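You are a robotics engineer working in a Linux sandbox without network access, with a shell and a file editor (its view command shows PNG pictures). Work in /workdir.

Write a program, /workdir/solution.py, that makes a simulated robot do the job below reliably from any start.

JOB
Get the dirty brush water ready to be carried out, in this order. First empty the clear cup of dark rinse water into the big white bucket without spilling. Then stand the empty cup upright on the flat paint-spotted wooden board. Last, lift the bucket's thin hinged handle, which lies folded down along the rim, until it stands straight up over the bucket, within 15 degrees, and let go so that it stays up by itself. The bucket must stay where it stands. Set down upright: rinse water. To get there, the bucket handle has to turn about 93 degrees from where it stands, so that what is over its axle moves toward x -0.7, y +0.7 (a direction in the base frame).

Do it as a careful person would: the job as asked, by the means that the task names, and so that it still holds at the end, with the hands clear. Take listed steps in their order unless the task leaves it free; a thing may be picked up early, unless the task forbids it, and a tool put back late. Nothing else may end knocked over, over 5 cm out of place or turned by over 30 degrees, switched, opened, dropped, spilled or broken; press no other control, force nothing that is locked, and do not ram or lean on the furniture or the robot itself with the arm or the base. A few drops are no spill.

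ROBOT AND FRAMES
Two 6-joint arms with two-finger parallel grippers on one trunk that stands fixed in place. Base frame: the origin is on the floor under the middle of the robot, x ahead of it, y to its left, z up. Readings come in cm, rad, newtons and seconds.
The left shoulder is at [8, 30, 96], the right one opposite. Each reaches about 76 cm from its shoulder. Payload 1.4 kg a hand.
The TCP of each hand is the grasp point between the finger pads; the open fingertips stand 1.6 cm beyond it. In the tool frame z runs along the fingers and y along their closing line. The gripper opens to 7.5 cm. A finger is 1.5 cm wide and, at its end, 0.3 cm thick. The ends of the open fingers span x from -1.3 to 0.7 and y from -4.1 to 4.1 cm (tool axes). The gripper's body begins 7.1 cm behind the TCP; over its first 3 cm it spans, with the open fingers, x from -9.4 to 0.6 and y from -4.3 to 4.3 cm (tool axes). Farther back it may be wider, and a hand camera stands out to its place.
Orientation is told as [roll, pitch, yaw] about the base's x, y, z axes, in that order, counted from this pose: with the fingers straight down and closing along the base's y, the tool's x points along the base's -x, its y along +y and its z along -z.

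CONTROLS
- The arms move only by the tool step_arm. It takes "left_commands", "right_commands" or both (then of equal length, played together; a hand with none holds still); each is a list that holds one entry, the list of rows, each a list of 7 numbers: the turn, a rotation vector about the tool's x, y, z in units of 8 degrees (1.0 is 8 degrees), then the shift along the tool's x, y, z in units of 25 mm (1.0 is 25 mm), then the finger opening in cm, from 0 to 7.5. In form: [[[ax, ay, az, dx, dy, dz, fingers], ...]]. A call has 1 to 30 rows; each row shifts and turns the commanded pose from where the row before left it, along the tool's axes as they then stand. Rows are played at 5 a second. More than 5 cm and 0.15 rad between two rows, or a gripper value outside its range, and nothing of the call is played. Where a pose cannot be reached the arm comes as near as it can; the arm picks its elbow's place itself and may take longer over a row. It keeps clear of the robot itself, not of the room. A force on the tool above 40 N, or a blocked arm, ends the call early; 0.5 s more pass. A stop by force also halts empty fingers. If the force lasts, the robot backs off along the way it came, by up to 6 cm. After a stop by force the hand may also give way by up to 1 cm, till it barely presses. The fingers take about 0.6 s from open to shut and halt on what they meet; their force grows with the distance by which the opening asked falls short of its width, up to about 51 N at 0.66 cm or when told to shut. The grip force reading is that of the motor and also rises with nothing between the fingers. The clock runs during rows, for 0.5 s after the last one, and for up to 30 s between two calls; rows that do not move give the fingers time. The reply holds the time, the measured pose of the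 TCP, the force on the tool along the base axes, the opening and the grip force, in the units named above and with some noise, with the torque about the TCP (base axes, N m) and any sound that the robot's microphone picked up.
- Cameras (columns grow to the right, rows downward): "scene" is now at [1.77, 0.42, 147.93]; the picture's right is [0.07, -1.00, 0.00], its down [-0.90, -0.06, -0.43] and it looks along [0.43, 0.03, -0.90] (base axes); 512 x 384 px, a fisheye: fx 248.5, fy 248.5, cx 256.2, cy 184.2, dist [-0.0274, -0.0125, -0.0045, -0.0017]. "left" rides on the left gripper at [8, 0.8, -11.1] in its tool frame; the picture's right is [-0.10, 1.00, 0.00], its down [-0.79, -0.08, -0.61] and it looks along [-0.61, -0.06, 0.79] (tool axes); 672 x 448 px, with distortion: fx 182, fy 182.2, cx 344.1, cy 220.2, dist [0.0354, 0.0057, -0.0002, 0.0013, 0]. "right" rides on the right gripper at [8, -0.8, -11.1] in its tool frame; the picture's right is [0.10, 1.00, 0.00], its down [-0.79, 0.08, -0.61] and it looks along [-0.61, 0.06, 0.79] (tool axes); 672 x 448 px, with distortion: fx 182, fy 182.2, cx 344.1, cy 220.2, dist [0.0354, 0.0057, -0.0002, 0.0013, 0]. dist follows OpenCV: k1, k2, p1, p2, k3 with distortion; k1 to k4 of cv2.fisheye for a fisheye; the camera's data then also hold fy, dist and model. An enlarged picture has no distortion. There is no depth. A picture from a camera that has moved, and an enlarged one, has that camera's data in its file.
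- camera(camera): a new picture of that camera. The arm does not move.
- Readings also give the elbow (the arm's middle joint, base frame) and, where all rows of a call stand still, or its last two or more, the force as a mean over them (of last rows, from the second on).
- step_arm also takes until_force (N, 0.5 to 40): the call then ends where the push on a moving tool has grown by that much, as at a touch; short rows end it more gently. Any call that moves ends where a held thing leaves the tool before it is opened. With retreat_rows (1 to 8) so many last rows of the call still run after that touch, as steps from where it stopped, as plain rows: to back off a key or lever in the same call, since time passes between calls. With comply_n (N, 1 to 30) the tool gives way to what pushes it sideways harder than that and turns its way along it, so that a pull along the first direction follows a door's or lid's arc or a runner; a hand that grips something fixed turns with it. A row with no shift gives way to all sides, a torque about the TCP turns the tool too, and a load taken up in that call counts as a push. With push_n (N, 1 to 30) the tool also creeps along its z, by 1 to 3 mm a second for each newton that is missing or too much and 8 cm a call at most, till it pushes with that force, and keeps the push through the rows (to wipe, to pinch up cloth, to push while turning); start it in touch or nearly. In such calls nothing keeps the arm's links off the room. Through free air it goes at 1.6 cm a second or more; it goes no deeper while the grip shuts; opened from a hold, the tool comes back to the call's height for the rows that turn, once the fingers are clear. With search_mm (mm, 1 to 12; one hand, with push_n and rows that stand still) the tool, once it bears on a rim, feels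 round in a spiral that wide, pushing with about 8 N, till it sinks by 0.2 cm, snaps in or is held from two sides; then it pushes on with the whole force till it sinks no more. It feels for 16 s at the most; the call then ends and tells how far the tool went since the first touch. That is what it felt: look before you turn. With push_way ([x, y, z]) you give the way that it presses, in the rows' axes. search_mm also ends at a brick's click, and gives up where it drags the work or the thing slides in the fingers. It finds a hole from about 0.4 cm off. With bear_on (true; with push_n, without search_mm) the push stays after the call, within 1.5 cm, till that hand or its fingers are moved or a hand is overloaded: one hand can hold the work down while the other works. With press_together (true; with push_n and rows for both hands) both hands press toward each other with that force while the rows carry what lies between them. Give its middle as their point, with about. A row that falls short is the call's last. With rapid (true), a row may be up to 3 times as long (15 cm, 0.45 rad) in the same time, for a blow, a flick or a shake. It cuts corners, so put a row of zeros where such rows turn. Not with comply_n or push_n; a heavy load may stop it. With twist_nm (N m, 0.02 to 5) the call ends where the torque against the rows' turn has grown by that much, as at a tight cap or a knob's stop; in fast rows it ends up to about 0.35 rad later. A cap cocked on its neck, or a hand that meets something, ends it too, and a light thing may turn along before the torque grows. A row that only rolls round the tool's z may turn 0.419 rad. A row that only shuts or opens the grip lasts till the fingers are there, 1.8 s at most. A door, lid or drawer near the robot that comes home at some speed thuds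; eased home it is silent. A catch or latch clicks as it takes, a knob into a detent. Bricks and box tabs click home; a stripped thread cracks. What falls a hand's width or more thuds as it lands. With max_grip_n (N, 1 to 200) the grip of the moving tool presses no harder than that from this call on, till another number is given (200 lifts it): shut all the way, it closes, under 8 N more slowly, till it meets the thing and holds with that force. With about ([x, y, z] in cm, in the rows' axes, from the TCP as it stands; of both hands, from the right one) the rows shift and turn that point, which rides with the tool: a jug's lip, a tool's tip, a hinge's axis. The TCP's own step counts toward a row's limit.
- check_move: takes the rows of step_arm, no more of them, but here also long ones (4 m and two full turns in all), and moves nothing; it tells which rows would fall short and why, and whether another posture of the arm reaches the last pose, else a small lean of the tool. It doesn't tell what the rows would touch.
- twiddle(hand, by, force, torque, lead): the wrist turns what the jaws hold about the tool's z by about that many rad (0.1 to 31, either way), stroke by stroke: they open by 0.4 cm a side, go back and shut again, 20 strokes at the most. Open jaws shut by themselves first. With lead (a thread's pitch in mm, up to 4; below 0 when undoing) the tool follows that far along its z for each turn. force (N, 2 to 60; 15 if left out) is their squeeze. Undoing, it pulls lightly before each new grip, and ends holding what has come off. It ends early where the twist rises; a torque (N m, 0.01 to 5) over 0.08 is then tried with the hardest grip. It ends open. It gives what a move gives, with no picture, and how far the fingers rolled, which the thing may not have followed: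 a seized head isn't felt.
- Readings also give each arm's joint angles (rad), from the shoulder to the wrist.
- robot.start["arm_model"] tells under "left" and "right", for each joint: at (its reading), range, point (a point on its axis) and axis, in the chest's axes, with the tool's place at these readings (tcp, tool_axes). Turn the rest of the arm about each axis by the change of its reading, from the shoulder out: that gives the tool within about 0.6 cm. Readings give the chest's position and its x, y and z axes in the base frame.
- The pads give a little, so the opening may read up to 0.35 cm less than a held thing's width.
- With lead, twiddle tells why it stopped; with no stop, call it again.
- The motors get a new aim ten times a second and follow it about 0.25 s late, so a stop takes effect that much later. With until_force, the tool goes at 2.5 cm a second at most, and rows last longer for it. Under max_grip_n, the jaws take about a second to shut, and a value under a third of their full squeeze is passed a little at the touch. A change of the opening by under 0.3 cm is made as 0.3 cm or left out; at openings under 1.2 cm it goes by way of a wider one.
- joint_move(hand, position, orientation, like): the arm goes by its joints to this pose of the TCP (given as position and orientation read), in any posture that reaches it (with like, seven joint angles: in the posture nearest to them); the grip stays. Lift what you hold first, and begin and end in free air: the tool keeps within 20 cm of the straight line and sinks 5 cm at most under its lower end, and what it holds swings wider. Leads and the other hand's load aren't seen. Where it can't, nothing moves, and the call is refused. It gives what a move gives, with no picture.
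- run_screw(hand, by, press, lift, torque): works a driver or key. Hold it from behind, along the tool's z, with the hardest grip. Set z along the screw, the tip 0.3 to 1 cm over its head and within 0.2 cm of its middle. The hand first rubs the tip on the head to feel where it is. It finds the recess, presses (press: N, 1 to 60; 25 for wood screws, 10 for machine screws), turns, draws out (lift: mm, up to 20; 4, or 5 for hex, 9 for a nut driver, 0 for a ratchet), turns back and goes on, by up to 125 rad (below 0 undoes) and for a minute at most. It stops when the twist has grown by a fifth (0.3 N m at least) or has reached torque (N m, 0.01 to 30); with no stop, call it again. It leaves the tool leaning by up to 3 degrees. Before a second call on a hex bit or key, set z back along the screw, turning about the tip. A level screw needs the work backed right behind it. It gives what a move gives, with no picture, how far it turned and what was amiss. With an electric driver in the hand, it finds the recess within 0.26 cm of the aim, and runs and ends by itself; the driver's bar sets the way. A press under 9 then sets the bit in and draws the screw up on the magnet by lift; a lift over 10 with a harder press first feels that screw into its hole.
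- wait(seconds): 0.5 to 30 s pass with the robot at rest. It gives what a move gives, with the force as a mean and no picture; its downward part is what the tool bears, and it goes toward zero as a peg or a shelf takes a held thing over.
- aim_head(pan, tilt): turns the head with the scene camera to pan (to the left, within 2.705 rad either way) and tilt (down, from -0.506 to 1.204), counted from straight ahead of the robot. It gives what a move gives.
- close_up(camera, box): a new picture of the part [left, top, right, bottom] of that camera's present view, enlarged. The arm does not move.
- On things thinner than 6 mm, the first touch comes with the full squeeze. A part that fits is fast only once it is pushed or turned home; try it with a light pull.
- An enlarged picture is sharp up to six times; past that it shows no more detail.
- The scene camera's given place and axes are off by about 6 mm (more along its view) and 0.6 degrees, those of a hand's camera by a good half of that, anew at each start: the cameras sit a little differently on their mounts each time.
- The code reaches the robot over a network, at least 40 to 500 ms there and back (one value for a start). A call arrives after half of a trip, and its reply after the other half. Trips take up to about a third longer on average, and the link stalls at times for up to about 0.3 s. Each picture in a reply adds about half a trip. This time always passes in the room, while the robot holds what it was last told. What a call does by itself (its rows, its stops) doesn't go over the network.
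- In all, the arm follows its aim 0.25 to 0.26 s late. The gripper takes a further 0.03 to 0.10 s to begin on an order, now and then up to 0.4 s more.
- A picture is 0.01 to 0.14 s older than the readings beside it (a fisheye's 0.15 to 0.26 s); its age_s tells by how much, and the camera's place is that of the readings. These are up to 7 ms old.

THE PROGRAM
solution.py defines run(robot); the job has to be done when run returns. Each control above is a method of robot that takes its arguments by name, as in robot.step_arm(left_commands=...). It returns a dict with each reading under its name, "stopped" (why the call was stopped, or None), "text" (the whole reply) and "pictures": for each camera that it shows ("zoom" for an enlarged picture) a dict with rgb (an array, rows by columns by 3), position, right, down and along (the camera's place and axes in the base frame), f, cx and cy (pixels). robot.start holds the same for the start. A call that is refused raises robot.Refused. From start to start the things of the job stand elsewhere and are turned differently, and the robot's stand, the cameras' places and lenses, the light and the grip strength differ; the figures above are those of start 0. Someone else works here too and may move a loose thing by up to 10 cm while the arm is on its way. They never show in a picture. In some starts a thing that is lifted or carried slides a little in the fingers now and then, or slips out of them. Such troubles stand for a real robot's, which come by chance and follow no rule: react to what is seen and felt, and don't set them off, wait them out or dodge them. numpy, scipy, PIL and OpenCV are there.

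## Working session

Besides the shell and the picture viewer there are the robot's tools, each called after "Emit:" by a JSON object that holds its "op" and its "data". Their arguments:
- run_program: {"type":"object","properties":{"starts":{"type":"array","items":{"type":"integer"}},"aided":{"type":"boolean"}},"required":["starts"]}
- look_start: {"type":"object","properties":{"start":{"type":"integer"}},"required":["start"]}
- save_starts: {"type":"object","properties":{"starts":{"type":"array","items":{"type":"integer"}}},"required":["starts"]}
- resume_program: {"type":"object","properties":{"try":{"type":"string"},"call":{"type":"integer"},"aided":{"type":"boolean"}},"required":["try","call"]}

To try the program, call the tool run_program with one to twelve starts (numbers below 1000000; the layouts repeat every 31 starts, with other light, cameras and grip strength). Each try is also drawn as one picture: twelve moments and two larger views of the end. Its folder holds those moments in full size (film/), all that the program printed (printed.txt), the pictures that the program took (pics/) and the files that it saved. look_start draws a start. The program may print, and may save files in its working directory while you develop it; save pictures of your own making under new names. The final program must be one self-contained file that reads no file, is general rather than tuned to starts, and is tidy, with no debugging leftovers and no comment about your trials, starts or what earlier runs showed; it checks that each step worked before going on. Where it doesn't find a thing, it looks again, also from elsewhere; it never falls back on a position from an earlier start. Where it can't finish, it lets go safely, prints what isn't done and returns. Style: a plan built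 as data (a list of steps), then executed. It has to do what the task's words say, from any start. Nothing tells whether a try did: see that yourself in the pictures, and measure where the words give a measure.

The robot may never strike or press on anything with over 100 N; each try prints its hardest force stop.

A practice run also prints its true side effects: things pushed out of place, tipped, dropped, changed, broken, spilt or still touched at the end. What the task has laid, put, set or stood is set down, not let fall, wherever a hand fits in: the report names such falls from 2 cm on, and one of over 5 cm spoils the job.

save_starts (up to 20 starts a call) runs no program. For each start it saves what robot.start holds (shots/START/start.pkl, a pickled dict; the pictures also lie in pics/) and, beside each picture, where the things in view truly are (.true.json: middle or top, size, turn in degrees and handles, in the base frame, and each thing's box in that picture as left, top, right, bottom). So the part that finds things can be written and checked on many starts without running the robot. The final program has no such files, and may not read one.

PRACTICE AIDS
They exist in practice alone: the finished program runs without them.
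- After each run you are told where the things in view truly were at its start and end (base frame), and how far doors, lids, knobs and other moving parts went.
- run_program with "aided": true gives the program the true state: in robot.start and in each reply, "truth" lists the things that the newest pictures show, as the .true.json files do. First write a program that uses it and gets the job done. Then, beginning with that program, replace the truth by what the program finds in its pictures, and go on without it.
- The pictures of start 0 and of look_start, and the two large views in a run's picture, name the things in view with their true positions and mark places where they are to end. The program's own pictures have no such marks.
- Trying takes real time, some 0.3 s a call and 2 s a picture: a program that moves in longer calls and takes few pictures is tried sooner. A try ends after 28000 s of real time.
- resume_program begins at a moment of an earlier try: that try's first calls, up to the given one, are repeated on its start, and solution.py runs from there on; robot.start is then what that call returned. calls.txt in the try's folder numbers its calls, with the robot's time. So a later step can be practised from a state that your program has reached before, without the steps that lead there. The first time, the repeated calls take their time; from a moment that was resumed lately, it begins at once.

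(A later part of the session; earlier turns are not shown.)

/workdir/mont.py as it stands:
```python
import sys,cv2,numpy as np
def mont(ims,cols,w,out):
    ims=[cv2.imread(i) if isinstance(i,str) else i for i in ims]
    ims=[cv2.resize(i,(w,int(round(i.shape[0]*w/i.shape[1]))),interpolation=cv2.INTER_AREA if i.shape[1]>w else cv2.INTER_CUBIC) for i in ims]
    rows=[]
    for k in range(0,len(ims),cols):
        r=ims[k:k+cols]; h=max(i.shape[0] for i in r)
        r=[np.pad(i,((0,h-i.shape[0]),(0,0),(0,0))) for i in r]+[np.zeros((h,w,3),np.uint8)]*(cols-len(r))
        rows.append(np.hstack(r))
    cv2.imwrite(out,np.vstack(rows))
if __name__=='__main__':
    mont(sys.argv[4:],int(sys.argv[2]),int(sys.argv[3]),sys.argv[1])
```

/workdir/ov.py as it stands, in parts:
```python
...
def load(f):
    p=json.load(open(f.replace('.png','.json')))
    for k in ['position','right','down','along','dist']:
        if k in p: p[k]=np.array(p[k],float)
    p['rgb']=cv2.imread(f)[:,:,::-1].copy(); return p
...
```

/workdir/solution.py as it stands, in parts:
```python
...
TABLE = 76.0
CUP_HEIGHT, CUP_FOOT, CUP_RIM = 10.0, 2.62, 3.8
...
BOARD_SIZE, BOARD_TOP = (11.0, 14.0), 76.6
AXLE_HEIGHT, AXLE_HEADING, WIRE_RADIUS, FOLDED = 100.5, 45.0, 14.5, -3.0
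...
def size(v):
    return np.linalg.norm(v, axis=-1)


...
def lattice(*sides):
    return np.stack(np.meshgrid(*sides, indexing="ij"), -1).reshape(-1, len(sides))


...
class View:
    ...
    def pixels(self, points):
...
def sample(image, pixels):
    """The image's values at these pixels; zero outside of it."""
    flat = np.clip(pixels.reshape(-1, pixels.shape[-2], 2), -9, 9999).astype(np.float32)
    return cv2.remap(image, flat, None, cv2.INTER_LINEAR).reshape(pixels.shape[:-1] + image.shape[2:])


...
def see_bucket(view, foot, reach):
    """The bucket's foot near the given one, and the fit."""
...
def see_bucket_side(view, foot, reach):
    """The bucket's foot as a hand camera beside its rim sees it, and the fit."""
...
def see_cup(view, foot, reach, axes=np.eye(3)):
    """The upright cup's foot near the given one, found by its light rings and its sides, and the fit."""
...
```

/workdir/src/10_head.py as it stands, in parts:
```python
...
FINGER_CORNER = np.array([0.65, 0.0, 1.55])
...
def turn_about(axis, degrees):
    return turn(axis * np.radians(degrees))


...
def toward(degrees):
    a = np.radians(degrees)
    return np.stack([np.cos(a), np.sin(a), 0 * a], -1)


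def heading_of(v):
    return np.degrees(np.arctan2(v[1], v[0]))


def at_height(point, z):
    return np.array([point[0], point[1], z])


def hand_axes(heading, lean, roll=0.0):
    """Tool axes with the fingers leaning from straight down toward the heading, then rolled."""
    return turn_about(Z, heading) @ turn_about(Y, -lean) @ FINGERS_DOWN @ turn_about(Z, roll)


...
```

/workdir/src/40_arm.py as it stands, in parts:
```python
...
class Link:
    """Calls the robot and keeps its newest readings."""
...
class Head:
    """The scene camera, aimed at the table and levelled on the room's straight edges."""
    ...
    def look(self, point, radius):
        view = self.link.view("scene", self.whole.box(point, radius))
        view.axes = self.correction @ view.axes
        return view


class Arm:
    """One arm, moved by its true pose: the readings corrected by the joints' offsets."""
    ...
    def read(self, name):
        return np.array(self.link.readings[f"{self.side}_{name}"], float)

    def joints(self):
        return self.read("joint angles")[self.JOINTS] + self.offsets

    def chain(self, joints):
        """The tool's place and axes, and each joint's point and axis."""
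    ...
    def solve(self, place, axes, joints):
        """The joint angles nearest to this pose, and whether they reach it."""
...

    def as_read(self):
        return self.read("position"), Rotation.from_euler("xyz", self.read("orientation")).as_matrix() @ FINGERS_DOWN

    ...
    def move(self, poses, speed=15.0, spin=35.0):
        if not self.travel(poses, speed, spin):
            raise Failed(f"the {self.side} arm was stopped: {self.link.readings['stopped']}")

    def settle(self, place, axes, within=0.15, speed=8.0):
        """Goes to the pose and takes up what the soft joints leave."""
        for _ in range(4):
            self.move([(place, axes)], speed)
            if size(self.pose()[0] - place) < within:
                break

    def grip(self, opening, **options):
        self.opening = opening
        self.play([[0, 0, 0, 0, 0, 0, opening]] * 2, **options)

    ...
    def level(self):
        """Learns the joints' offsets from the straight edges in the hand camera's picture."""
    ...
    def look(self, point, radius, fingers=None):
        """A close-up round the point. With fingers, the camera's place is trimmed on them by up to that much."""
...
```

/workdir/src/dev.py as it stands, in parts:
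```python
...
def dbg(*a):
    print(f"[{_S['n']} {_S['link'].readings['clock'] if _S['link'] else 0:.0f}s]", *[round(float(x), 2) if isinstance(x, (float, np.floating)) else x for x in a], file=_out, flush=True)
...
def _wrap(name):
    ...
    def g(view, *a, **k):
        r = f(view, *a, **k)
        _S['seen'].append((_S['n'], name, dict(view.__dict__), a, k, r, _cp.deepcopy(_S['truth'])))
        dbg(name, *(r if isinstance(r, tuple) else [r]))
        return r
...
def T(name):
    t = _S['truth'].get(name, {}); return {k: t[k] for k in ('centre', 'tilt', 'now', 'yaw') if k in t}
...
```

```bash
cd /workdir; cat runs/007_start0/solution.py | sed -n '/^def run/,/^# ---- dev/p'; cat runs/007_start0/dbg.txt | cut -c1-220 | head -60
```

```text
def run(robot):
    link=Link(robot); head=Head(link); arm=Arm(link,'right',head.room)
    dbg('head',np.degrees(turn_of(head.correction)))
    p,R=arm.pose(); arm.move([(p+[-2,0,8],R),(np.array([27,-45,102.]),hand_axes(-25,60))])
    b,_=see_bucket(head.look(np.array([57,0,88.]),42),np.array([57,0,76.]),22)
    b,_=see_bucket(head.look(b+14*Z,22),b,3)
    c,_=see_cup(head.look(np.array([52,-30,84.]),28),np.array([52,-30,76.]),(22,25,0))
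    c,_=see_cup(head.look(c+5*Z,12),c,(2,2,0)); dbg(T('rinse water cup'),T('bucket'))
    R=hand_axes(0,60)
    arm.move([(c+[-11,0,20],R)]); arm.level()
    v=arm.look(c+7*Z,10); c,_=see_cup(v,c,(3,3,3),v.axes)
    arm.settle(c+[-7,0,6],R); arm.level()
    v=arm.look(c+5*Z,9,(1.2,1.2,1.2)); c,_=see_cup_side(v,c)
    arm.settle(c+[-4.5,0,5],R)
    v=arm.look(c+5*Z,8,(.4,.4,.6)); c,_=see_cup_side(v,c)
    for s in (-1.5,-0.8,0,0.7):
        arm.settle(c+[s,0,5],R); 
        v=arm.look(c+5*Z,7); c1,_=see_cup_side(v,c); dbg('before',s,arm.pose()[0]-c1,T('rinse water cup'))
        arm.grip(0,max_grip_n=6); dbg('light',arm.read('opening'))
        arm.grip(0,max_grip_n=20); dbg('firm',arm.read('opening'))
        v=arm.look(c+5*Z,7); dbg(T('rinse water cup'))
        arm.grip(7.5)
        v=arm.look(c+5*Z,7); c,_=see_cup_side(v,c); dbg(T('rinse water cup'))


# ---- development hooks
def run(robot):
    try: _run(robot)
    finally: _pk.dump(_S['seen'], open('seen.pkl', 'wb'))
[3 2s] head [-0.44  0.61 -0.14]
[4 6s]     r 13 p [26.98, -44.97, 101.94] F [2.6, 2.0, 1.1] g 7.49 0.0 q [-0.77 -0.82  2.47  0.47  1.29 -0.18] 
[5 6s] see_bucket [59.33  2.25 76.  ] 0.63
[6 6s] see_bucket [59.67  2.23 76.  ] 0.51
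[7 6s] see_cup [ 54.58 -31.45  76.  ] 0.39
[8 6s] see_cup [ 53.96 -31.01  76.  ] 0.38
[8 6s] {'centre': [54.4, -31.5, 81.0], 'tilt': 0, 'yaw': -99.0} {'centre': [60.0, 2.0, 89.2], 'tilt': 0, 'yaw': 45.0}
[9 9s]     r 8 p [42.63, -31.1, 95.75] F [-4.0, -1.5, 0.6] g 7.49 0.0 q [-0.05 -0.27  2.48 -0.1   1.52 -0.02] 
[10 9s] offsets right [-0.01 -0.01 -0.01 -2.92  0.65  2.02]
[12 9s] see_cup [ 53.82 -31.55  76.87] 0.5
[13 13s]     r 9 p [46.23, -31.48, 82.34] F [-2.8, 2.1, 2.6] g 7.49 0.0 q [-0.05  0.32  2.56 -0.74  1.52 -0.06] 
[14 14s]     r 1 p [46.25, -31.38, 82.2] F [-1.1, 1.2, 1.3] g 7.49 0.1 q [-0.05  0.33  2.56 -0.75  1.51 -0.06] 
[15 14s]     r 1 p [46.14, -31.42, 81.96] F [-2.6, 2.2, 0.3] g 7.49 0.0 q [-0.05  0.33  2.56 -0.75  1.51 -0.07] 
[16 15s]     r 1 p [46.12, -31.42, 81.94] F [1.1, 0.5, 0.0] g 7.49 0.1 q [-0.05  0.33  2.56 -0.75  1.51 -0.07] 
[17 15s] offsets right [-0.01 -0.01 -0.01 -3.09  0.68  2.17]
[18 15s] mount [ 0.17 -0.05 -0.14] 
[18 15s] see_cup_side [ 55.15 -31.8   77.43] 0.47
[19 17s]     r 3 p [49.65, -31.67, 81.39] F [-4.5, 0.3, 4.0] g 7.49 0.1 q [-0.06  0.44  2.42 -0.71  1.51 -0.07] 
[20 17s] mount [ 0.14 -0.07 -0.07] 
[20 17s] see_cup_side [ 55.44 -31.76  77.48] 0.48
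[21 19s]     r 3 p [52.88, -31.84, 81.61] F [-2.7, 0.9, 0.5] g 7.49 0.0 q [-0.05  0.5   2.27 -0.62  1.52 -0.06] 
[22 19s]     r 1 p [53.11, -31.79, 81.48] F [-5.7, 0.5, 3.0] g 7.49 0.0 q [-0.05  0.52  2.26 -0.62  1.52 -0.06] 
[23 19s] see_cup_side [ 55.35 -31.62  77.53] 0.53
[23 19s] before -1.5 [-1.36 -0.25  4.94] {'centre': [54.4, -31.5, 81.0], 'tilt': 0, 'yaw': -100.0}
[24 22s]     r 2 p [53.1, -31.73, 81.48] F [-3.5, -0.4, 2.0] g 6.55 7.4 q [-0.05  0.52  2.26 -0.62  1.51 -0.07] 
[24 22s] light 6.55
[25 23s]     r 2 p [53.1, -31.72, 81.48] F [-2.2, 0.5, 2.0] g 6.41 16.6 q [-0.05  0.52  2.26 -0.62  1.51 -0.07] 
[25 23s] firm 6.41
[26 23s] {'centre': [54.5, -31.7, 81.0], 'tilt': 0, 'yaw': -99.0}
[27 24s]     r 2 p [53.1, -31.74, 81.48] F [-1.4, -0.2, 1.4] g 7.49 0.0 q [-0.05  0.52  2.26 -0.62  1.51 -0.07] 
[28 24s] see_cup_side [ 55.24 -31.89  77.61] 0.57
[28 24s] {'centre': [54.5, -31.7, 81.0], 'tilt': 0, 'yaw': -99.0}
[29 25s]     r 1 p [53.64, -31.72, 81.7] F [-3.6, -0.6, 0.2] g 7.49 0.0 q [-0.05  0.52  2.24 -0.61  1.51 -0.07] 
[30 25s] see_cup_side [ 55.55 -31.79  77.53] 0.52
[30 25s] before -0.8 [-1.03 -0.01  5.16] {'centre': [54.5, -31.7, 81.0], 'tilt': 0, 'yaw': -99.0}
[31 28s]     r 2 p [53.68, -31.76, 81.69] F [-2.3, -0.4, 0.8] g 6.77 9.7 q [-0.05  0.52  2.23 -0.6   1.51 -0.07] 
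[31 28s] light 6.77
[32 29s]     r 2 p [53.68, -31.73, 81.69] F [-3.2, -0.1, 1.7] g 6.62 17.4 q [-0.05  0.52  2.23 -0.6   1.51 -0.06] 
[32 29s] firm 6.62
[33 29s] {'centre': [54.5, -31.7, 81.0], 'tilt': 0, 'yaw': -99.0}
[34 30s]     r 2 p [53.68, -31.73, 81.69] F [-3.1, 0.1, 1.9] g 7.49 0.0 q [-0.05  0.52  2.23 -0.6   1.51 -0.06] 
[35 30s] see_cup_side [ 55.62 -31.84  77.49] 0.52
[35 30s] {'centre': [54.5, -31.7, 81.0], 'tilt': 0, 'yaw': -99.0}
[36 31s]     r 1 p [54.65, -31.81, 81.44] F [-5.3, 0.2, 1.8] g 7.49 0.1 q [-0.05  0.55  2.19 -0.59  1.51 -0.07] 
[37 31s] see_cup_side [ 55.64 -31.85  77.49] 0.5
[37 31s] before 0 [-0.11 -0.04  4.93] {'centre': [54.5, -31.7, 81.0], 'tilt': 0, 'yaw': -99.0}
[38 33s]     r 2 p [54.65, -31.86, 81.43] F [-3.6, -0.2, 2.4] g 6.7 7.3 q [-0.05  0.55  2.19 -0.59  1.51 -0.07] 
[38 33s] light 6.7
[39 34s]     r 2 p [54.65, -31.81, 81.42] F [-2.4, 0.3, 2.2] g 6.59 16.7 q [-0.05  0.55  2.19 -0.59  1.51 -0.07] 
[39 34s] firm 6.59
[40 34s] {'centre': [54.5, -31.8, 81.0], 'tilt': 0, 'yaw': -99.0}
[41 36s]     r 2 p [54.66, -31.82, 81.42] F [-3.0, 0.1, 1.3] g 7.49 0.1 q [-0.05  0.55  2.19 -0.59  1.51 -0.07] 
[42 36s] see_cup_side [ 55.7  -31.92  77.49] 0.47
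[42 36s] {'centre': [54.5, -31.8, 81.0], 'tilt': 0, 'yaw': -99.0}
[43 37s]     r 1 p [55.44, -31.86, 81.52] F [-3.8, 0.0, 1.7] g 7.49 0.0 q [-0.05  0.57  2.15 -0.57  1.51 -0.07] 
[44 37s] see_cup_side [ 55.85 -31.9   77.42] 0.46
[44 37s] before 0.7 [ 0.47 -0.04  5.09] {'centre': [54.5, -31.8, 81.0], 'tilt': 0, 'yaw': -99.0}
[45 38s]     r 2 p [55.45, -31.83, 81.51] F [-3.4, -0.1, 1.3] g 6.8 5.7 q [-0.05  0.57  2.15 -0.57  1.51 -0.07] 
[45 38s] light 6.8
[46 39s]     r 2 p [55.45, -31.86, 81.51] F [-3.1, 0.5, 1.6] g 6.55 16.4 q [-0.05  0.57  2.15 -0.57  1.51 -0.07] 
```

```bash
cd /workdir; python3 -c "
import json
for t in json.load(open('shots/0/pics/000_scene.true.json'))['things']: print(t)
" 2>&1 | cut -c1-330; ls runs/007_start0/pics | head; python3 mont.py v/a.png 2 750 runs/007_start0/pics/005_zoom.png runs/007_start0/pics/003_scene.png runs/008_start0/film/11_28s.png runs/007_start0/film/11*.png
```

```text
{'name': 'rinse water cup', 'centre': [54.4, -31.5, 81.0], 'size': [7.5, 7.3, 10.0], 'yaw': -99.0, 'tilt': 0, 'foot_top_z': [76.0, 86.0], 'box': [341, 117, 368, 150]}
{'name': 'bucket', 'centre': [60.0, 2.0, 89.2], 'size': [28.0, 27.6, 26.5], 'yaw': 45.0, 'tilt': 0, 'foot_top_z': [76.0, 102.5], 'box': [210, 45, 313, 146]}
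{'name': 'drying board', 'centre': [56.0, 28.0, 76.3], 'size': [14.0, 11.0, 0.6], 'yaw': 0.0, 'tilt': 0, 'foot_top_z': [76.0, 76.6], 'box': [172, 114, 207, 146]}
{'name': 'bucket handle', 'centre': [69.4, -7.4, 99.8], 'handles': [[70.3, -8.3, 99.7]], 'moves': 'turns', 'axis': [0.71, 0.71, 0.0], 'pivot': [60.0, 2.0, 100.5], 'now': 93.0, 'shut_open': [93.0, -93.0], 'box': [295, 61, 312, 100]}
{'name': 'used paper towel', 'centre': [52.5, -51.0, 76.4], 'corners': [[61.8, -47.1, 76.9], [45.2, -44.5, 76.0], [43.3, -55.1, 76.4], [59.8, -57.6, 76.3]], 'top_z': 77.3, 'own_corners': [[61.8, -47.1, 76.9], [45.2, -44.5, 76.0], [43.3, -55.1, 76.4], [59.8, -57.6, 76.3]], 'lies_open': 1.0, 'box': [382, 131, 407, 173]}
{'name': 'grey floor tile', 'centre': [73.0, 29.0, 76.4], 'size': [5.1, 5.1, 0.9], 'yaw': -85.0, 'tilt': 0, 'foot_top_z': [76.0, 76.9], 'box': [190, 92, 203, 103]}
{'name': 'single doorway tile', 'centre': [73.0, 37.5, 78.9], 'size': [5.1, 5.1, 5.9], 'yaw': -90.0, 'tilt': 0, 'foot_top_z': [76.0, 81.9], 'box': [169, 83, 186, 103]}
{'name': 'coiled steel cable', 'centre': [50.3, -82.0, 105.7], 'corners': [[54.0, -80.0, 105.7], [48.0, -78.2, 105.7], [45.1, -83.0, 105.7], [50.8, -85.8, 105.7]], 'top_z': 105.7, 'box': [478, 117, 493, 141]}
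{'name': 'palette lid', 'centre': [62.9, -35.3, 76.9], 'size': [5.8, 5.8, 1.8], 'yaw': -90.0, 'tilt': 0, 'foot_top_z': [76.0, 77.7], 'box': [347, 118, 363, 131]}
{'name': 'fine paint brush', 'centre': [68.8, -51.0, 76.3], 'size': [18.0, 0.6, 0.6], 'yaw': 86.0, 'tilt': 0, 'foot_top_z': [75.9, 76.7], 'box': [368, 116, 403, 126]}
{'name': 'overhead camera', 'centre': [64.6, -34.0, 102.7], 'handles': [[65.4, -33.7, 103.0]], 'moves': 'turns', 'axis': [-0.9, -0.31, -0.29], 'pivot': [65.4, -33.7, 103.0], 'now': -35.0, 'shut_open': [-35.0, 35.0], 'box': [361, 58, 387, 87]}
{'name': 'castle grey paint bottle cap', 'centre': [74.5, -59.5, 87.5], 'size': [2.4, 2.3, 4.4], 'yaw': -150.0, 'tilt': 0, 'foot_top_z': [85.3, 89.6], 'box': [403, 92, 413, 104]}
{'name': 'bare floor tile', 'centre': [81.5, 29.0, 76.3], 'size': [5.1, 5.1, 0.7], 'yaw': -93.0, 'tilt': 0, 'foot_top_z': [76.0, 76.7], 'box': [194, 78, 208, 88]}
{'name': 'castle grey paint bottle', 'centre': [74.5, -59.5, 81.2], 'size': [4.0, 4.0, 10.3], 'yaw': -150.0, 'tilt': 0, 'foot_top_z': [76.0, 86.3], 'box': [392, 97, 411, 119]}
{'name': 'corner doorway tile', 'centre': [71.5, -39.2, 78.9], 'size': [5.1, 5.1, 5.9], 'yaw': 160.0, 'tilt': 0, 'foot_top_z': [76.0, 81.9], 'box': [352, 96, 372, 119]}
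{'name': 'primed floor tile', 'centre': [81.5, 37.0, 76.4], 'size': [5.1, 5.1, 0.9], 'yaw': -89.0, 'tilt': 0, 'foot_top_z': [76.0, 76.9], 'box': [178, 80, 191, 88]}
000_left.json
000_left.png
000_right.json
000_right.png
000_scene.json
000_scene.png
003_scene.json
003_scene.png
005_zoom.json
005_zoom.png
```

View /workdir/v/a.png

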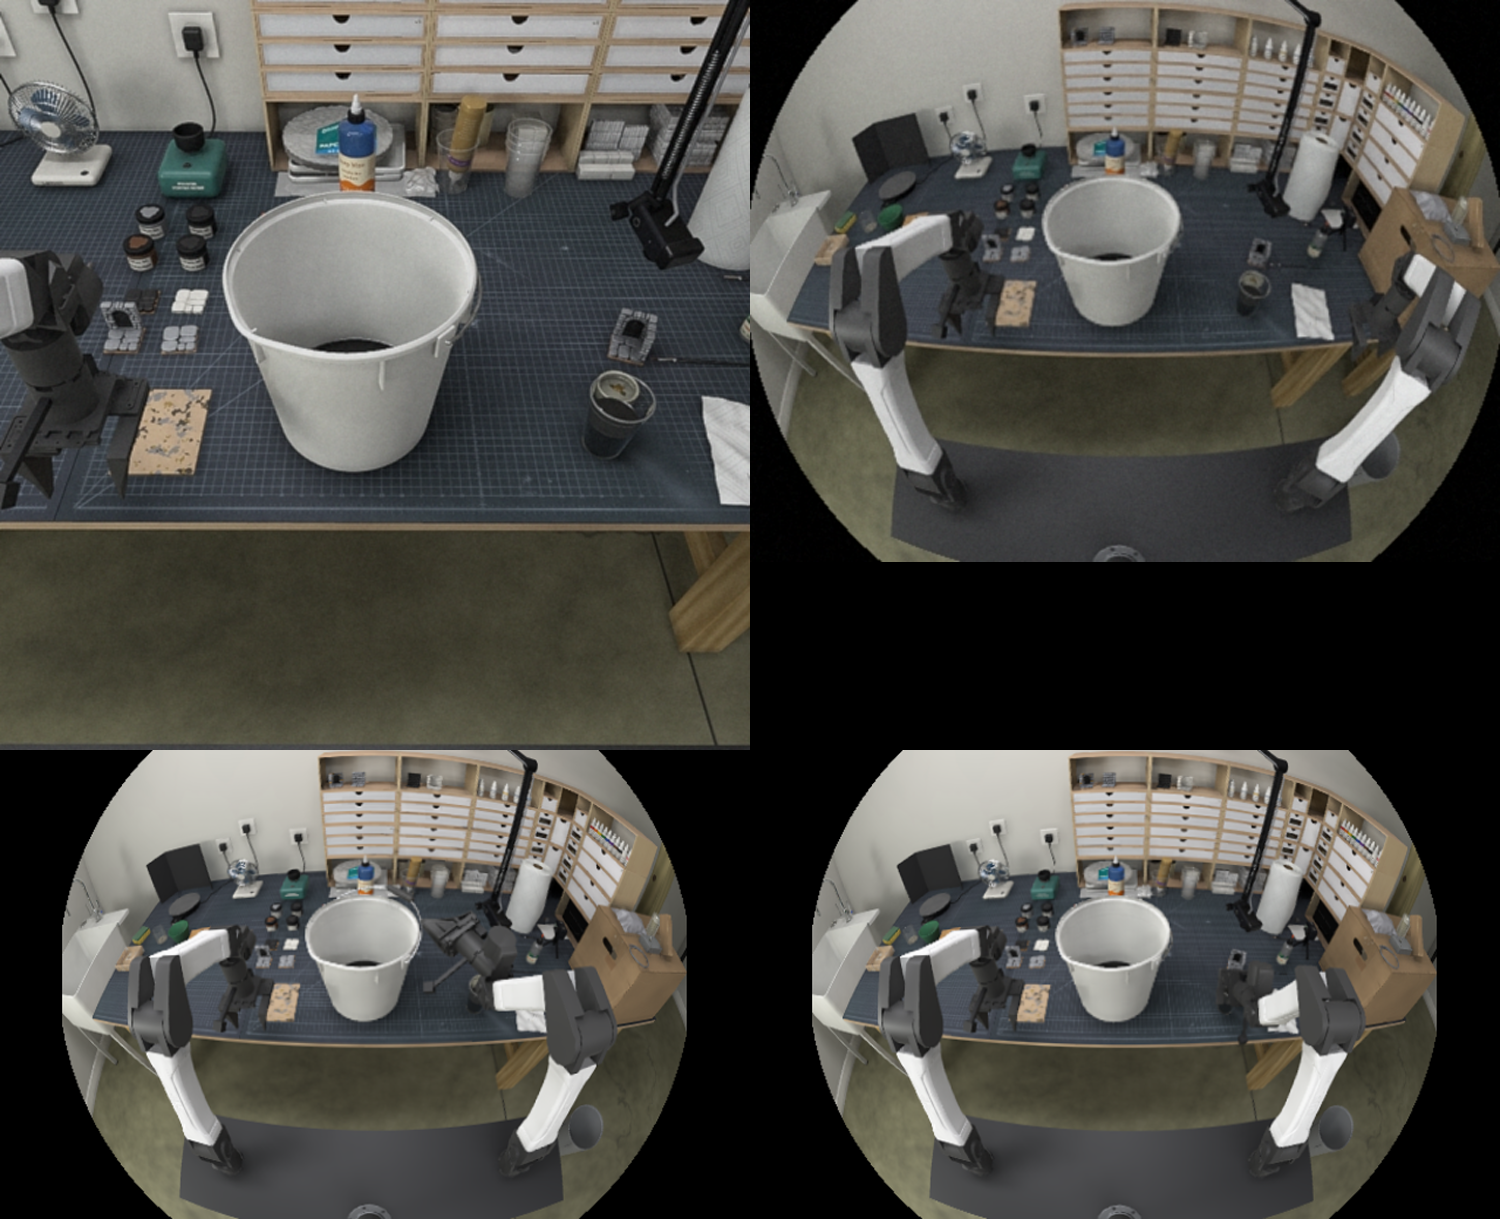

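```bash
cd /workdir; cat > off.py <<'E'
import glob,pickle,json,numpy as np
np.set_printoptions(precision=2,suppress=True,linewidth=220)
for f in sorted(glob.glob('/workdir/src/[1-9]0_*.py')): exec(open(f).read())
class R: pass
def arms(s=0):
    r=R(); r.start=pickle.load(open(f'/workdir/shots/{s}/start.pkl','rb')); l=Link(r)
    return Arm(l,'left',np.eye(3)),Arm(l,'right',np.eye(3))
def truth(s): return {t['name']:t for f in glob.glob(f'/workdir/shots/{s}/pics/*.true.json') for t in json.load(open(f))['things']}
E
cat > t1.py <<'E'
from off import *
L,A=arms(); print(A.range.T)
print(np.array([np.array(truth(s)['rinse water cup']['centre'])[:2]-truth(s)['bucket']['centre'][:2] for s in range(31)]).T)
q0=A.solve(np.array([33,-35,100.]),hand_axes(0,60),A.joints())[0]
for bx,by in ((50,2),(50,-8),(60,2),(60,-8)):
    b=np.array([bx,by,76.]); az=heading_of(b-A.points[0]); print(b,az)
    for sgn in (1,-1):
        q=q0
        for tip in (0,40,80,115):
            H=turn_about(toward(az),sgn*tip); q,ok=A.solve(at_height(b,114)+5*sgn*toward(az+90),H@hand_axes(az,60),q)
        print(' pour',sgn,q,ok,A.chain(q)[2][2:5].ravel())
    q=q0;R_=hand_axes(30,90,90)
    for ang,back in ((-3,0),(30,0),(60,0),(95,0),(90,6)):
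        H=turn_about(toward(45),-ang); M=H@R_
        q,ok=A.solve(b+24.5*Z+H@(14*toward(-90))-M@(FINGER_CORNER+back*Z),M,q); print(' handle',ang,q,ok,A.chain(q)[2][2:5].ravel())
E
python3 t1.py
```

```text
[[-2.58 -1.54  0.03 -1.54  0.03 -2.06]
 [ 3.02  2.06  3.05  1.54  3.11  2.06]]
[[ -5.6  -9.9  -2.8 -10.3 -12.2   6.2 -13.9 -12.3   5.  -10.   -9.4  -8.6  -5.3   4.7  -7.7  -3.8  -8.8  -7.6  -6.8   3.7  -7.2  -6.9  -8.9  -8.    0.3  -6.2   1.6 -13.8  -8.5  -9.4  -7.2]
 [-33.5 -35.  -26.2 -30.8 -25.9 -27.  -31.3 -29.8 -26.7 -35.  -31.5 -32.  -31.3 -26.3 -29.3 -27.5 -33.9 -37.2 -37.1 -26.7 -34.1 -29.6 -34.9 -37.  -28.  -32.  -27.3 -28.4 -32.3 -32.6 -27.6]]
[50.  2. 76.] 36.01033582141234
 pour 1 [ 0.49  0.46  1.88 -1.03  0.96  2.06] False [ 18.07 -23.58 119.67  37.33 -13.36 106.97  42.76 -10.5  112.69]
 pour -1 [ 0.77  0.46  1.88 -1.03  2.18 -2.06] False [ 15.81 -20.47 119.67  31.47  -5.3  106.97  35.88  -1.04 112.69]
 handle -3 [ 0.15  0.3   2.5  -1.22  1.19  1.62] True [ 15.77 -28.54 121.18  29.45 -26.52 100.08  36.82 -25.45 103.92]
 handle 30 [ 0.18  0.12  2.47 -1.16  1.2   1.11] True [ 10.95 -29.07 122.21  28.62 -25.82 104.5   35.28 -24.61 109.45]
 handle 60 [ 0.29 -0.04  2.49 -1.11  1.22  0.62] True [  6.83 -29.73 122.36  26.33 -23.94 107.45  32.31 -22.17 113.06]
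 handle 95 [ 0.49 -0.16  2.54 -1.08  1.26 -0.01] True [  3.94 -31.08 122.03  22.75 -21.07 108.52  28.09 -18.23 114.33]
 handle 90 [ 0.37 -0.36  2.75 -1.1   1.17  0.11] True [ -0.78 -32.59 120.71  18.93 -24.99 106.93  24.53 -22.84 112.81]
[50. -8. 76.] 26.54421256024339
 pour 1 [ 0.3   0.29  2.12 -1.11  0.94  2.06] False [ 15.13 -27.13 121.28  34.94 -20.94 106.95  40.78 -19.12 112.69]
 pour -1 [ 0.62  0.29  2.12 -1.11  2.2  -2.06] False [ 13.76 -24.39 121.28  30.6  -12.26 106.94  35.57  -8.7  112.69]
 handle -3 [-0.18  0.31  2.49 -1.21  0.87  1.61] True [ 15.81 -31.72 121.16  29.49 -34.15 100.1   36.84 -35.47 103.92]
 handle 30 [-0.15  0.12  2.48 -1.2   0.87  1.17] True [ 11.06 -30.75 122.2   28.62 -33.41 104.28  35.16 -34.41 109.43]
 handle 60 [-0.07 -0.07  2.53 -1.19  0.87  0.73] True [  6.14 -29.99 122.32  26.16 -31.4  107.05  32.06 -31.82 113.  ]
 handle 95 [ 0.1  -0.28  2.65 -1.13  0.89  0.13] True [  0.76 -30.49 121.37  22.09 -28.4  108.07  27.73 -27.85 114.25]
 handle 90 [-0.12 -0.38  2.8  -1.26  0.7   0.32] True [ -1.66 -29.02 120.53  18.84 -31.59 106.05  23.99 -32.24 112.64]
[60.  2. 76.] 30.634959963794113
 pour 1 [ 0.42  0.75  1.4  -0.83  0.99  2.06] False [ 24.24 -21.9  115.35  46.01 -12.26 107.    51.64  -9.78 112.7 ]
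 pour -1 [ 0.65  0.75  1.4  -0.83  2.16 -2.06] False [ 21.85 -17.87 115.35  40.76  -3.41 107.    45.65   0.32 112.7 ]
 handle -3 [ 0.11  0.57  2.05 -1.03  1.16  1.62] True [ 22.05 -28.19 118.28  39.42 -26.26 100.08  46.83 -25.45 103.92]
 handle 30 [ 0.14  0.43  2.04 -1.04  1.15  1.12] True [ 18.86 -28.21 120.    38.57 -25.5  104.49  45.27 -24.59 109.45]
 handle 60 [ 0.21  0.3   2.09 -1.07  1.14  0.64] True [ 15.58 -27.9  121.21  36.21 -23.42 107.4   42.27 -22.11 113.05]
 handle 95 [ 0.36  0.18  2.19 -1.09  1.13  0.03] True [ 12.42 -27.6  121.94  32.38 -20.18 108.42  37.98 -18.12 114.32]
 handle 90 [ 0.25  0.06  2.41 -1.21  1.06  0.15] True [  9.45 -29.1  122.34  28.71 -24.18 106.81  34.42 -22.74 112.79]
[60. -8. 76.] 22.148143631271772
 pour 1 [ 0.26  0.59  1.67 -0.95  0.98  2.06] False [ 22.07 -25.75 117.97  44.04 -19.96 106.99  49.98 -18.41 112.7 ]
 pour -1 [ 0.52  0.59  1.67 -0.95  2.17 -2.06] False [ 20.46 -21.78 117.97  40.21 -10.58 106.99  45.56  -7.55 112.69]
 handle -3 [-0.13  0.57  2.05 -1.03  0.91  1.61] True [ 22.06 -32.13 118.24  39.43 -34.46 100.1   46.83 -35.46 103.93]
 handle 30 [-0.11  0.43  2.05 -1.08  0.91  1.16] True [ 18.93 -31.45 119.98  38.57 -33.68 104.32  45.18 -34.44 109.43]
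 handle 60 [-0.05  0.28  2.13 -1.13  0.89  0.73] True [ 15.36 -30.46 121.34  36.15 -31.53 107.08  42.08 -31.84 113.  ]
 handle 95 [ 0.07  0.12  2.28 -1.18  0.86  0.14] True [ 11.27 -29.62 122.18  32.1  -28.19 108.01  37.7  -27.82 114.24]
 handle 90 [-0.08  0.06  2.45 -1.33  0.74  0.3 ] True [  9.45 -30.27 122.35  28.75 -31.87 106.18  34.05 -32.32 112.67]
```

```bash
cd /workdir; cat > src/35_table.py <<'E'
class TableMap:
    """The table round the bucket as seen from straight above, in colours counted from the mat's."""

    STEP = 0.25

    def __init__(self, view, bucket, height):
        xs, ys = np.arange(-26, 26, self.STEP), np.arange(-50, 50, self.STEP)
        self.places = (lattice(xs, ys, [0]) + at_height(bucket, height)).reshape(len(xs), len(ys), 3)
        colour = np.log(sample(cv2.GaussianBlur(view.rgb.astype(np.float32), (0, 0), 1.0), view.pixels(self.places)) + 5)
        colour -= np.median(colour[(size(self.places - bucket) > 20) & (xs > -12)[:, None]], 0)
        self.light, self.warmth = colour.mean(-1), colour[..., 0] - colour[..., 2]


def cleaned(mask, *stages):
    mask = mask.astype(np.uint8)
    for operation, width in stages:
        mask = cv2.morphologyEx(mask, operation, cv2.getStructuringElement(cv2.MORPH_ELLIPSE, (width, width)))
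    return mask


def see_board(view, bucket):
    """The middle of the board's top: a light, warm patch of the board's size. None if there is none."""
    table = TableMap(view, bucket, BOARD_TOP)
    best, least = None, 1.5
    for light, warmth in lattice((0.4, 0.6, 0.8), (0.4, 0.5, 0.6)):
        mask = cleaned((table.light > light) & (table.warmth > warmth), (cv2.MORPH_CLOSE, 5), (cv2.MORPH_OPEN, 7))
        for patch in cv2.findContours(mask, cv2.RETR_EXTERNAL, cv2.CHAIN_APPROX_SIMPLE)[0]:
            middle, sides, _ = cv2.minAreaRect(table.places[patch[:, 0, 1], patch[:, 0, 0], :2].astype(np.float32))
            misfit = size(np.sort(sides) + table.STEP - BOARD_SIZE)
            if misfit < least:
                best, least = at_height(middle, BOARD_TOP), misfit
    return best


def see_free_mat(view, bucket):
    """Places on the bare mat, each with the room round it."""
    table = TableMap(view, bucket, TABLE)
    bare = cleaned((table.light < 0.5) & (np.abs(table.warmth) < 0.22), (cv2.MORPH_CLOSE, 3))
    room = cv2.distanceTransform(bare, cv2.DIST_L2, 5) * table.STEP
    return table.places[::4, ::4].reshape(-1, 3), room[::4, ::4].ravel()


E
cat > src/50_job.py <<'E'
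# ---------------------------------------------------------------- the job

LEAN, GRIP_HEIGHT, GRIP_BACK, GRIP_FORCE = 60.0, 5.0, 0.4, 20.0
CARRY_HEIGHT = 113.0
WAY_IN = [(11.0, 20.0), (9.0, 12.0), (5.5, 5.6), (GRIP_BACK, GRIP_HEIGHT)]


def beside_cup(foot, heading, back=GRIP_BACK, up=GRIP_HEIGHT):
    """The hand's pose so far behind and above a cup's foot; by default, the pose that grips the cup."""
    return foot + up * Z - back * toward(heading), hand_axes(heading, LEAN)


class Job:
    def __init__(self, robot):
        self.link = Link(robot)
        self.head = Head(self.link)
        self.left, self.right = (Arm(self.link, side, self.head.room) for side in ("left", "right"))
        self.bucket = self.board = self.cup = None

    def park(self, arm):
        side = np.sign(arm.points[0][1])
        place, axes = arm.pose()
        arm.opening = 7.5
        arm.move([(at_height(place - 2 * X, max(place[2], 97)), axes), (np.array([27, 45 * side, 102]), hand_axes(25 * side, LEAN))], 20, 45)

    def find_bucket(self):
        middle = np.array([57, 0, TABLE])
        foot = see_bucket(self.head.look(middle + 12 * Z, 42), middle, 22)[0]
        self.bucket, fit = see_bucket(self.head.look(foot + 14 * Z, 22), foot, 3)

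    def find_cup(self, near, reach):
        foot = see_cup(self.head.look(near + 7 * Z, reach + 7), near, (reach, reach, 0))[0]
        self.cup, fit = see_cup(self.head.look(foot + 5 * Z, 12), foot, (2, 2, 0))
        dbg(T('rinse water cup'))

    def heading_for(self, arm, foot):
        """The heading from which the arm reaches a cup there, clear of the bucket. None if there is none."""
        straight = heading_of(foot - arm.points[0])
        for heading in straight + np.array(sorted(range(-56, 57, 8), key=abs)):
            line = foot - np.arange(0, 26, 2)[:, None] * toward(heading)
            if size(line - self.bucket).min() > min(21.0, size(foot - self.bucket) - 0.2) and all(
                    arm.reaches(*beside_cup(foot, heading, *stage)) for stage in WAY_IN):
                return heading
        return None

    def pick(self, arm):
        heading = self.heading = self.heading_for(arm, self.cup)
        dbg('heading', heading)
        across = toward(heading + 90)
        arm.move([beside_cup(self.cup, heading, *WAY_IN[0])])
        arm.level()
        arm.look(arm.pose()[0], 7, (1.3, 1.3, 1.3))
        foot, fit = see_cup(arm.look(self.cup + 7 * Z, 10), self.cup, (3, 3, 2))
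        dbg(T('rinse water cup'))
        for stage in WAY_IN[1:]:
            arm.settle(*beside_cup(foot, heading, *stage), across)
            view = arm.look(foot + 6 * Z, 9, (0.3, 0.3, 0))
            seen, fit = see_cup(view, foot, (1.5, 1.5, 1), turn_about(Z, heading))
            dbg('   shift', (seen - foot) @ turn_about(Z, heading), T('rinse water cup'))
            foot = foot + across * (across @ (seen - foot))
        arm.grip(0, max_grip_n=GRIP_FORCE)
        place, axes = arm.pose()
        arm.move([(place + 3 * Z - toward(heading), axes)], 4)
        see_cup(arm.look(foot + 8 * Z, 9), foot + arm.pose()[0] - place, (1.5, 1.5, 1.5))
        dbg(T('rinse water cup'))

    def pour(self, arm):
        place, axes = arm.pose()
        heading = heading_of(self.bucket - arm.points[0]) - 25
        upright, rise = hand_axes(heading, LEAN), self.bucket + 27 * toward(-115)
        arm.move([(at_height(rise, place[2] + 2), axes), (at_height(rise, CARRY_HEIGHT), upright)], 12)
        dbg(T('rinse water cup')); arm.look(arm.pose()[0] + 2 * Z, 9)
        way = toward(heading - 90)

        def tipped(angle):
            tip = turn_about(toward(heading), angle)
            lip = tip @ ((CUP_HEIGHT - GRIP_HEIGHT) * Z + CUP_RIM * way)
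            return at_height(self.bucket - 2 * way - lip, CARRY_HEIGHT), tip @ upright

        arm.move([tipped(0)], 12)
        for last in (30, 60, 90, 110):
            arm.move([tipped(a) for a in range(last - 20, last + 1, 10)], 8, 18)
            arm.look(arm.pose()[0], 9); self.head.look(self.bucket + 30 * Z, 22); dbg(T('rinse water cup'))
        self.link("wait", seconds=2)
        arm.move([tipped(a) for a in range(100, -1, -10)], 10, 40)
        arm.look(arm.pose()[0] + 2 * Z, 9); dbg(T('rinse water cup'))

    def find_relay(self):
        view = self.head.look(self.bucket + 12 * Y - 5 * X, 34)
        self.board = see_board(view, self.bucket); dbg(T('drying board'))
        places, room = see_free_mat(view, self.bucket)
        distance = size(places - self.bucket)
        stretch = np.max([size((places - arm.points[0])[:, :2]) for arm in (self.left, self.right)], 0)
        good = (room > 4.5) & (distance > 20.5) & (stretch < 70) & (places[:, 0] < self.bucket[0])
        for place in places[good][np.argsort((stretch + size(places - self.board))[good])][:40]:
            if all(self.heading_for(arm, place) is not None for arm in (self.left, self.right)):
                dbg('relay', place, place - self.bucket)
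                return place

    def set_down(self, arm, foot, height):
        heading = self.heading_for(arm, foot)
        dbg('heading', heading)
        place, axes = arm.pose()
        if height > 20:
            arm.move([beside_cup(foot, heading, 11, height), beside_cup(foot, heading, 9, 12)])
        else:
            arm.move([(at_height(place, foot[2] + height), axes)])
        arm.move([beside_cup(foot, heading, up=9)], 10)
        arm.level()
        see_cup(arm.look(foot + 9 * Z, 9), arm.pose()[0] - 5 * Z, (1.5, 1.5, 1.5)); dbg(T('rinse water cup'))
        arm.move([beside_cup(foot, heading, up=6.2)], 5)
        for _ in range(6):
            place, axes = arm.pose()
            arm.move([(place - 0.5 * Z, axes)], 3)
            arm.look(foot + 6 * Z, 9)
            dbg('sank', place[2] - arm.pose()[0][2], arm.pose()[0], T('rinse water cup'))
        arm.grip(7.5)
        place, axes = arm.pose()
        arm.look(foot + 6 * Z, 9); dbg(T('rinse water cup'))
        arm.move([(place - 6 * toward(heading) + 1.5 * Z, axes)], 6)
        arm.move([beside_cup(foot, heading, *stage) for stage in WAY_IN[1::-1]])
        see_cup(arm.look(foot + 7 * Z, 10), foot, (3, 3, 2)); dbg(T('rinse water cup'))

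    def raise_handle(self, arm):
        axes, out = hand_axes(30, 90, 90), toward(-90)
        foot = self.bucket

        def pose(radius, angle, up=0.0):
            swing = turn_about(toward(AXLE_HEADING), -angle)
            return foot + (AXLE_HEIGHT - TABLE) * Z + swing @ (radius * out + up * Z - axes @ FINGER_CORNER), swing @ axes

        def tell(t):
            p, a = arm.pose(); k = p + a @ (FINGER_CORNER) - arm.read('opening') / 2 * Z - foot
            dbg(t, 'lower corner', k, size(k[:2]), T('bucket handle'), T('bucket'))

        arm.opening = 7.5
        up = 2.8
        arm.move([(pose(18, FOLDED)[0] + [-8, -2, 0], axes), pose(17.5, FOLDED, up)], 15, 45)
        for radius, reach in ((17.5, 2.5), (15.5, 0.8), (14.05, 0.5)):
            arm.settle(*pose(radius, FOLDED, up), out, within=0.1)
            foot = see_bucket_side(arm.look(foot + 25 * Z + 15 * out, 7, (0.4, 0.4, 0)), foot, reach)[0]
            tell(radius)
        arm.grip(0, max_grip_n=8)
        arm.look(foot + 25 * Z + 15 * out, 7); tell('shut')
        arm.grip(1.8)
        arm.move([pose(15, 18), pose(15, 18, 0)], 3)
        arm.look(foot + 25 * Z + 15 * out, 7); tell('back')
        self.head.look(self.bucket + 28 * Z, 20)


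def run(robot):
    job = Job(robot)
    job.park(job.right); job.park(job.left)
    job.find_bucket(); dbg(T('bucket'))
    relay = job.find_relay()
    job.find_cup(job.bucket + [-4, -30, 0], 20)
    job.pick(job.right)
    job.pour(job.right)
    job.set_down(job.right, relay, CARRY_HEIGHT - TABLE)
    p, a = job.right.pose()
    job.right.move([(at_height(p, 110), a), (np.array([30, -15, 110.]), hand_axes(25, LEAN))], 20, 45)
    job.park(job.right)
    job.find_cup(relay, 10)
    job.pick(job.left)
    job.set_down(job.left, job.board, 9)
    job.park(job.left)
    job.find_cup(job.board, 6)
    job.find_bucket()
    job.raise_handle(job.right)
E
python3 - <<'E'
import re
p='/workdir/src/40_arm.py'; s=open(p).read()
old=s[s.index("    def settle("):s.index("    def grip(")]
new='''    def settle(self, place, axes, way, within=0.12, speed=7.0):
        """Goes to the pose and takes up what the soft joints leave, most exactly along the way given."""
        self.move([(place, axes)], speed)
        for _ in range(5):
            now, now_axes = self.pose()
            miss = place - now
            if abs(miss @ way) < within and size(miss) < 0.4:
                break
            self.move([(now + 0.8 * miss, now_axes)], speed)

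'''
s=s.replace(old,new)
s=s.replace('''    def as_read(self):''','''    def reaches(self, place, axes):
        """Whether the pose can be reached with some room left in every joint."""
        bearing = np.radians(heading_of(place - self.points[0]))
        joints, reached = self.solve(place, axes, np.array([bearing, 0.4, 2.2, -0.6, np.pi / 2, 0]))
        return reached and np.abs(joints[:, None] - self.range).min() > 0.1

    def as_read(self):''')
open(p,'w').write(s)
p='/workdir/src/dev.py'; s=open(p).read()
s=s.replace("        dbg(name, *(r","        if name != 'see_free_mat': dbg(name, *(r")
open(p,'w').write(s)
E
cat > b.sh <<'E'
cd /workdir; cat src/[1-9][0-9]_*.py src/dev.py > solution.py; python3 -m py_compile solution.py
E
sed -i 's/\[1-9\]0_/[1-9][0-9]_/' sv.py off.py; sh b.sh
cat > t2.py <<'E'
from off import *
L,A=arms(); j=Job.__new__(Job); j.left,j.right=L,A
for s in range(31):
    t=truth(s); j.bucket=at_height(t['bucket']['centre'],76); c=at_height(t['rinse water cup']['centre'],76); bo=at_height(t['drying board']['centre'],76.6); r=j.bucket+[-14,16,0]
    print(s,j.bucket[:2],c[:2],[None if h is None else round(h) for h in (j.heading_for(A,c),j.heading_for(A,r),j.heading_for(L,r),j.heading_for(L,bo))])
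E
time python3 t2.py
```

```text
0 [60.  2.] [ 54.4 -31.5] [-2, 50, -17, -2]
1 [55.  2.] [ 45.1 -33. ] [-4, 46, -27, -3]
2 [55. -3.] [ 52.2 -29.2] [1, 43, -26, -9]
3 [55. -3.] [ 44.7 -33.8] [-6, 43, -26, -9]
4 [60. -3.] [ 47.8 -28.9] [1, 47, -23, -8]
5 [55. -3.] [ 61.2 -30. ] [0, 43, -26, -9]
6 [60. -3.] [ 46.1 -34.3] [-6, 47, -23, -8]
7 [60. -3.] [ 47.7 -32.8] [-4, 47, -23, -8]
8 [50.  2.] [ 55.  -24.7] [6, 50, -54, -3]
9 [55. -3.] [ 45. -38.] [-12, 43, -26, -9]
10 [60. -3.] [ 50.6 -34.5] [-6, 47, -23, -8]
11 [55. -3.] [ 46.4 -35. ] [-7, 43, -26, -8]
12 [50.  2.] [ 44.7 -29.3] [1, 50, -54, -3]
13 [60. -8.] [ 64.7 -34.3] [-4, 44, -29, -14]
14 [60. -8.] [ 52.3 -37.3] [-9, 44, -29, -14]
15 [55.  2.] [ 51.2 -25.5] [6, 46, -27, -3]
16 [55.  2.] [ 46.2 -31.9] [-3, 46, -27, -3]
17 [50. -3.] [ 42.4 -40.2] [-16, 47, -54, -9]
18 [55. -3.] [ 48.2 -40.1] [-13, 43, -26, -8]
19 [60. -3.] [ 63.7 -29.7] [0, 47, -23, -8]
20 [55. -3.] [ 47.8 -37.1] [-10, 43, -26, -9]
21 [55.  2.] [ 48.1 -27.6] [3, 46, -27, -3]
22 [55. -3.] [ 46.1 -37.9] [-11, 43, -26, -9]
23 [55.  2.] [ 47. -35.] [-7, 46, -27, -3]
24 [55. -3.] [ 55.3 -31. ] [-1, 43, -26, -9]
25 [55. -3.] [ 48.8 -35. ] [-7, 43, -26, -9]
26 [50. -3.] [ 51.6 -30.3] [0, 47, -54, -10]
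27 [60.  2.] [ 46.2 -26.4] [5, 50, -17, -2]
28 [50. -3.] [ 41.5 -35.3] [-25, 47, -54, -10]
29 [55. -3.] [ 45.6 -35.6] [-8, 43, -26, -9]
30 [55. -3.] [ 47.8 -30.6] [-1, 43, -26, -9]
real	0m1.044s
user	0m1.048s
sys	0m0.056s
```

Emit:
{"op": "run_program", "data": {"starts": [0], "aided": true}}

```text
start 0: the program ran to its end; ended at 135 s after 131 calls; force stops 0; side effects: bucket was pushed out of place; bucket/bail is still touched; picture: runs/010_start0/film.png
truly, at the start (base frame, cm): rinse water cup middle [54.4, -31.5, 81.0], turned -99.0 degrees; bucket middle [60.0, 2.0, 89.2], turned 45.0 degrees; drying board middle [56.0, 28.0, 76.3], turned 0.0 degrees; bucket handle middle [69.4, -7.4, 99.8], turned to 93.0 degrees (shut 93.0, open -93.0); used paper towel middle [52.5, -51.0, 76.4], its own corners [[61.8, -47.1, 76.9], [45.2, -44.5, 76.0], [43.3, -55.1, 76.4], [59.8, -57.6, 76.3]], 100% lying open; grey floor tile middle [73.0, 29.0, 76.4], turned -85.0 degrees; single doorway tile middle [73.0, 37.5, 78.9], turned -90.0 degrees; coiled steel cable middle [50.3, -82.0, 105.7]; palette lid middle [62.9, -35.3, 76.9], turned -90.0 degrees; fine paint brush middle [68.8, -51.0, 76.3], turned 86.0 degrees; overhead camera middle [64.6, -34.0, 102.7], turned to -35.0 degrees (shut -35.0, open 35.0); castle grey paint bottle cap middle [74.5, -59.5, 87.5], turned -150.0 degrees; bare floor tile middle [81.5, 29.0, 76.3], turned -93.0 degrees; castle grey paint bottle middle [74.5, -59.5, 81.2], turned -150.0 degrees; corner doorway tile middle [71.5, -39.2, 78.9], turned 160.0 degrees; primed floor tile middle [81.5, 37.0, 76.4], turned -89.0 degrees
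truly, at the end (base frame, cm): rinse water cup middle [57.3, 27.7, 81.6], turned -39.0 degrees; bucket middle [67.2, 10.8, 89.2], turned 2.0 degrees; drying board middle [56.0, 28.0, 76.3], turned 0.0 degrees; bucket handle middle [67.8, -2.4, 102.1], turned to 83.1 degrees (shut 93.0, open -93.0); overhead camera record key middle [66.3, -31.1, 103.5], slid to -0.0 (shut 0.0, open 0.2); overhead camera middle [64.6, -34.0, 102.7], turned to -35.0 degrees (shut -35.0, open 35.0); earth stone paint bottle middle [87.8, 16.4, 81.1], turned -98.0 degrees; blue acrylic bottle cap middle [106.2, 2.3, 96.5], turned -107.0 degrees; grey floor tile middle [73.0, 29.0, 76.4], turned -85.0 degrees; corner doorway tile middle [71.5, -39.2, 78.9], turned 160.0 degrees
truly, parts that move: bucket handle turns from 93 (shut) to -93 (open) degrees: 93 at the start, 83.1 to 93 on the way, 83.1 at the end; overhead camera turns from -35 (shut) to 35 (open) degrees: -35 at the start, -35 to -35 on the way, -35 at the end; overhead camera record key slides from 0 (shut) to 2 (open) mm: -0 at the start, -0 to -0 on the way, -0 at the end
```

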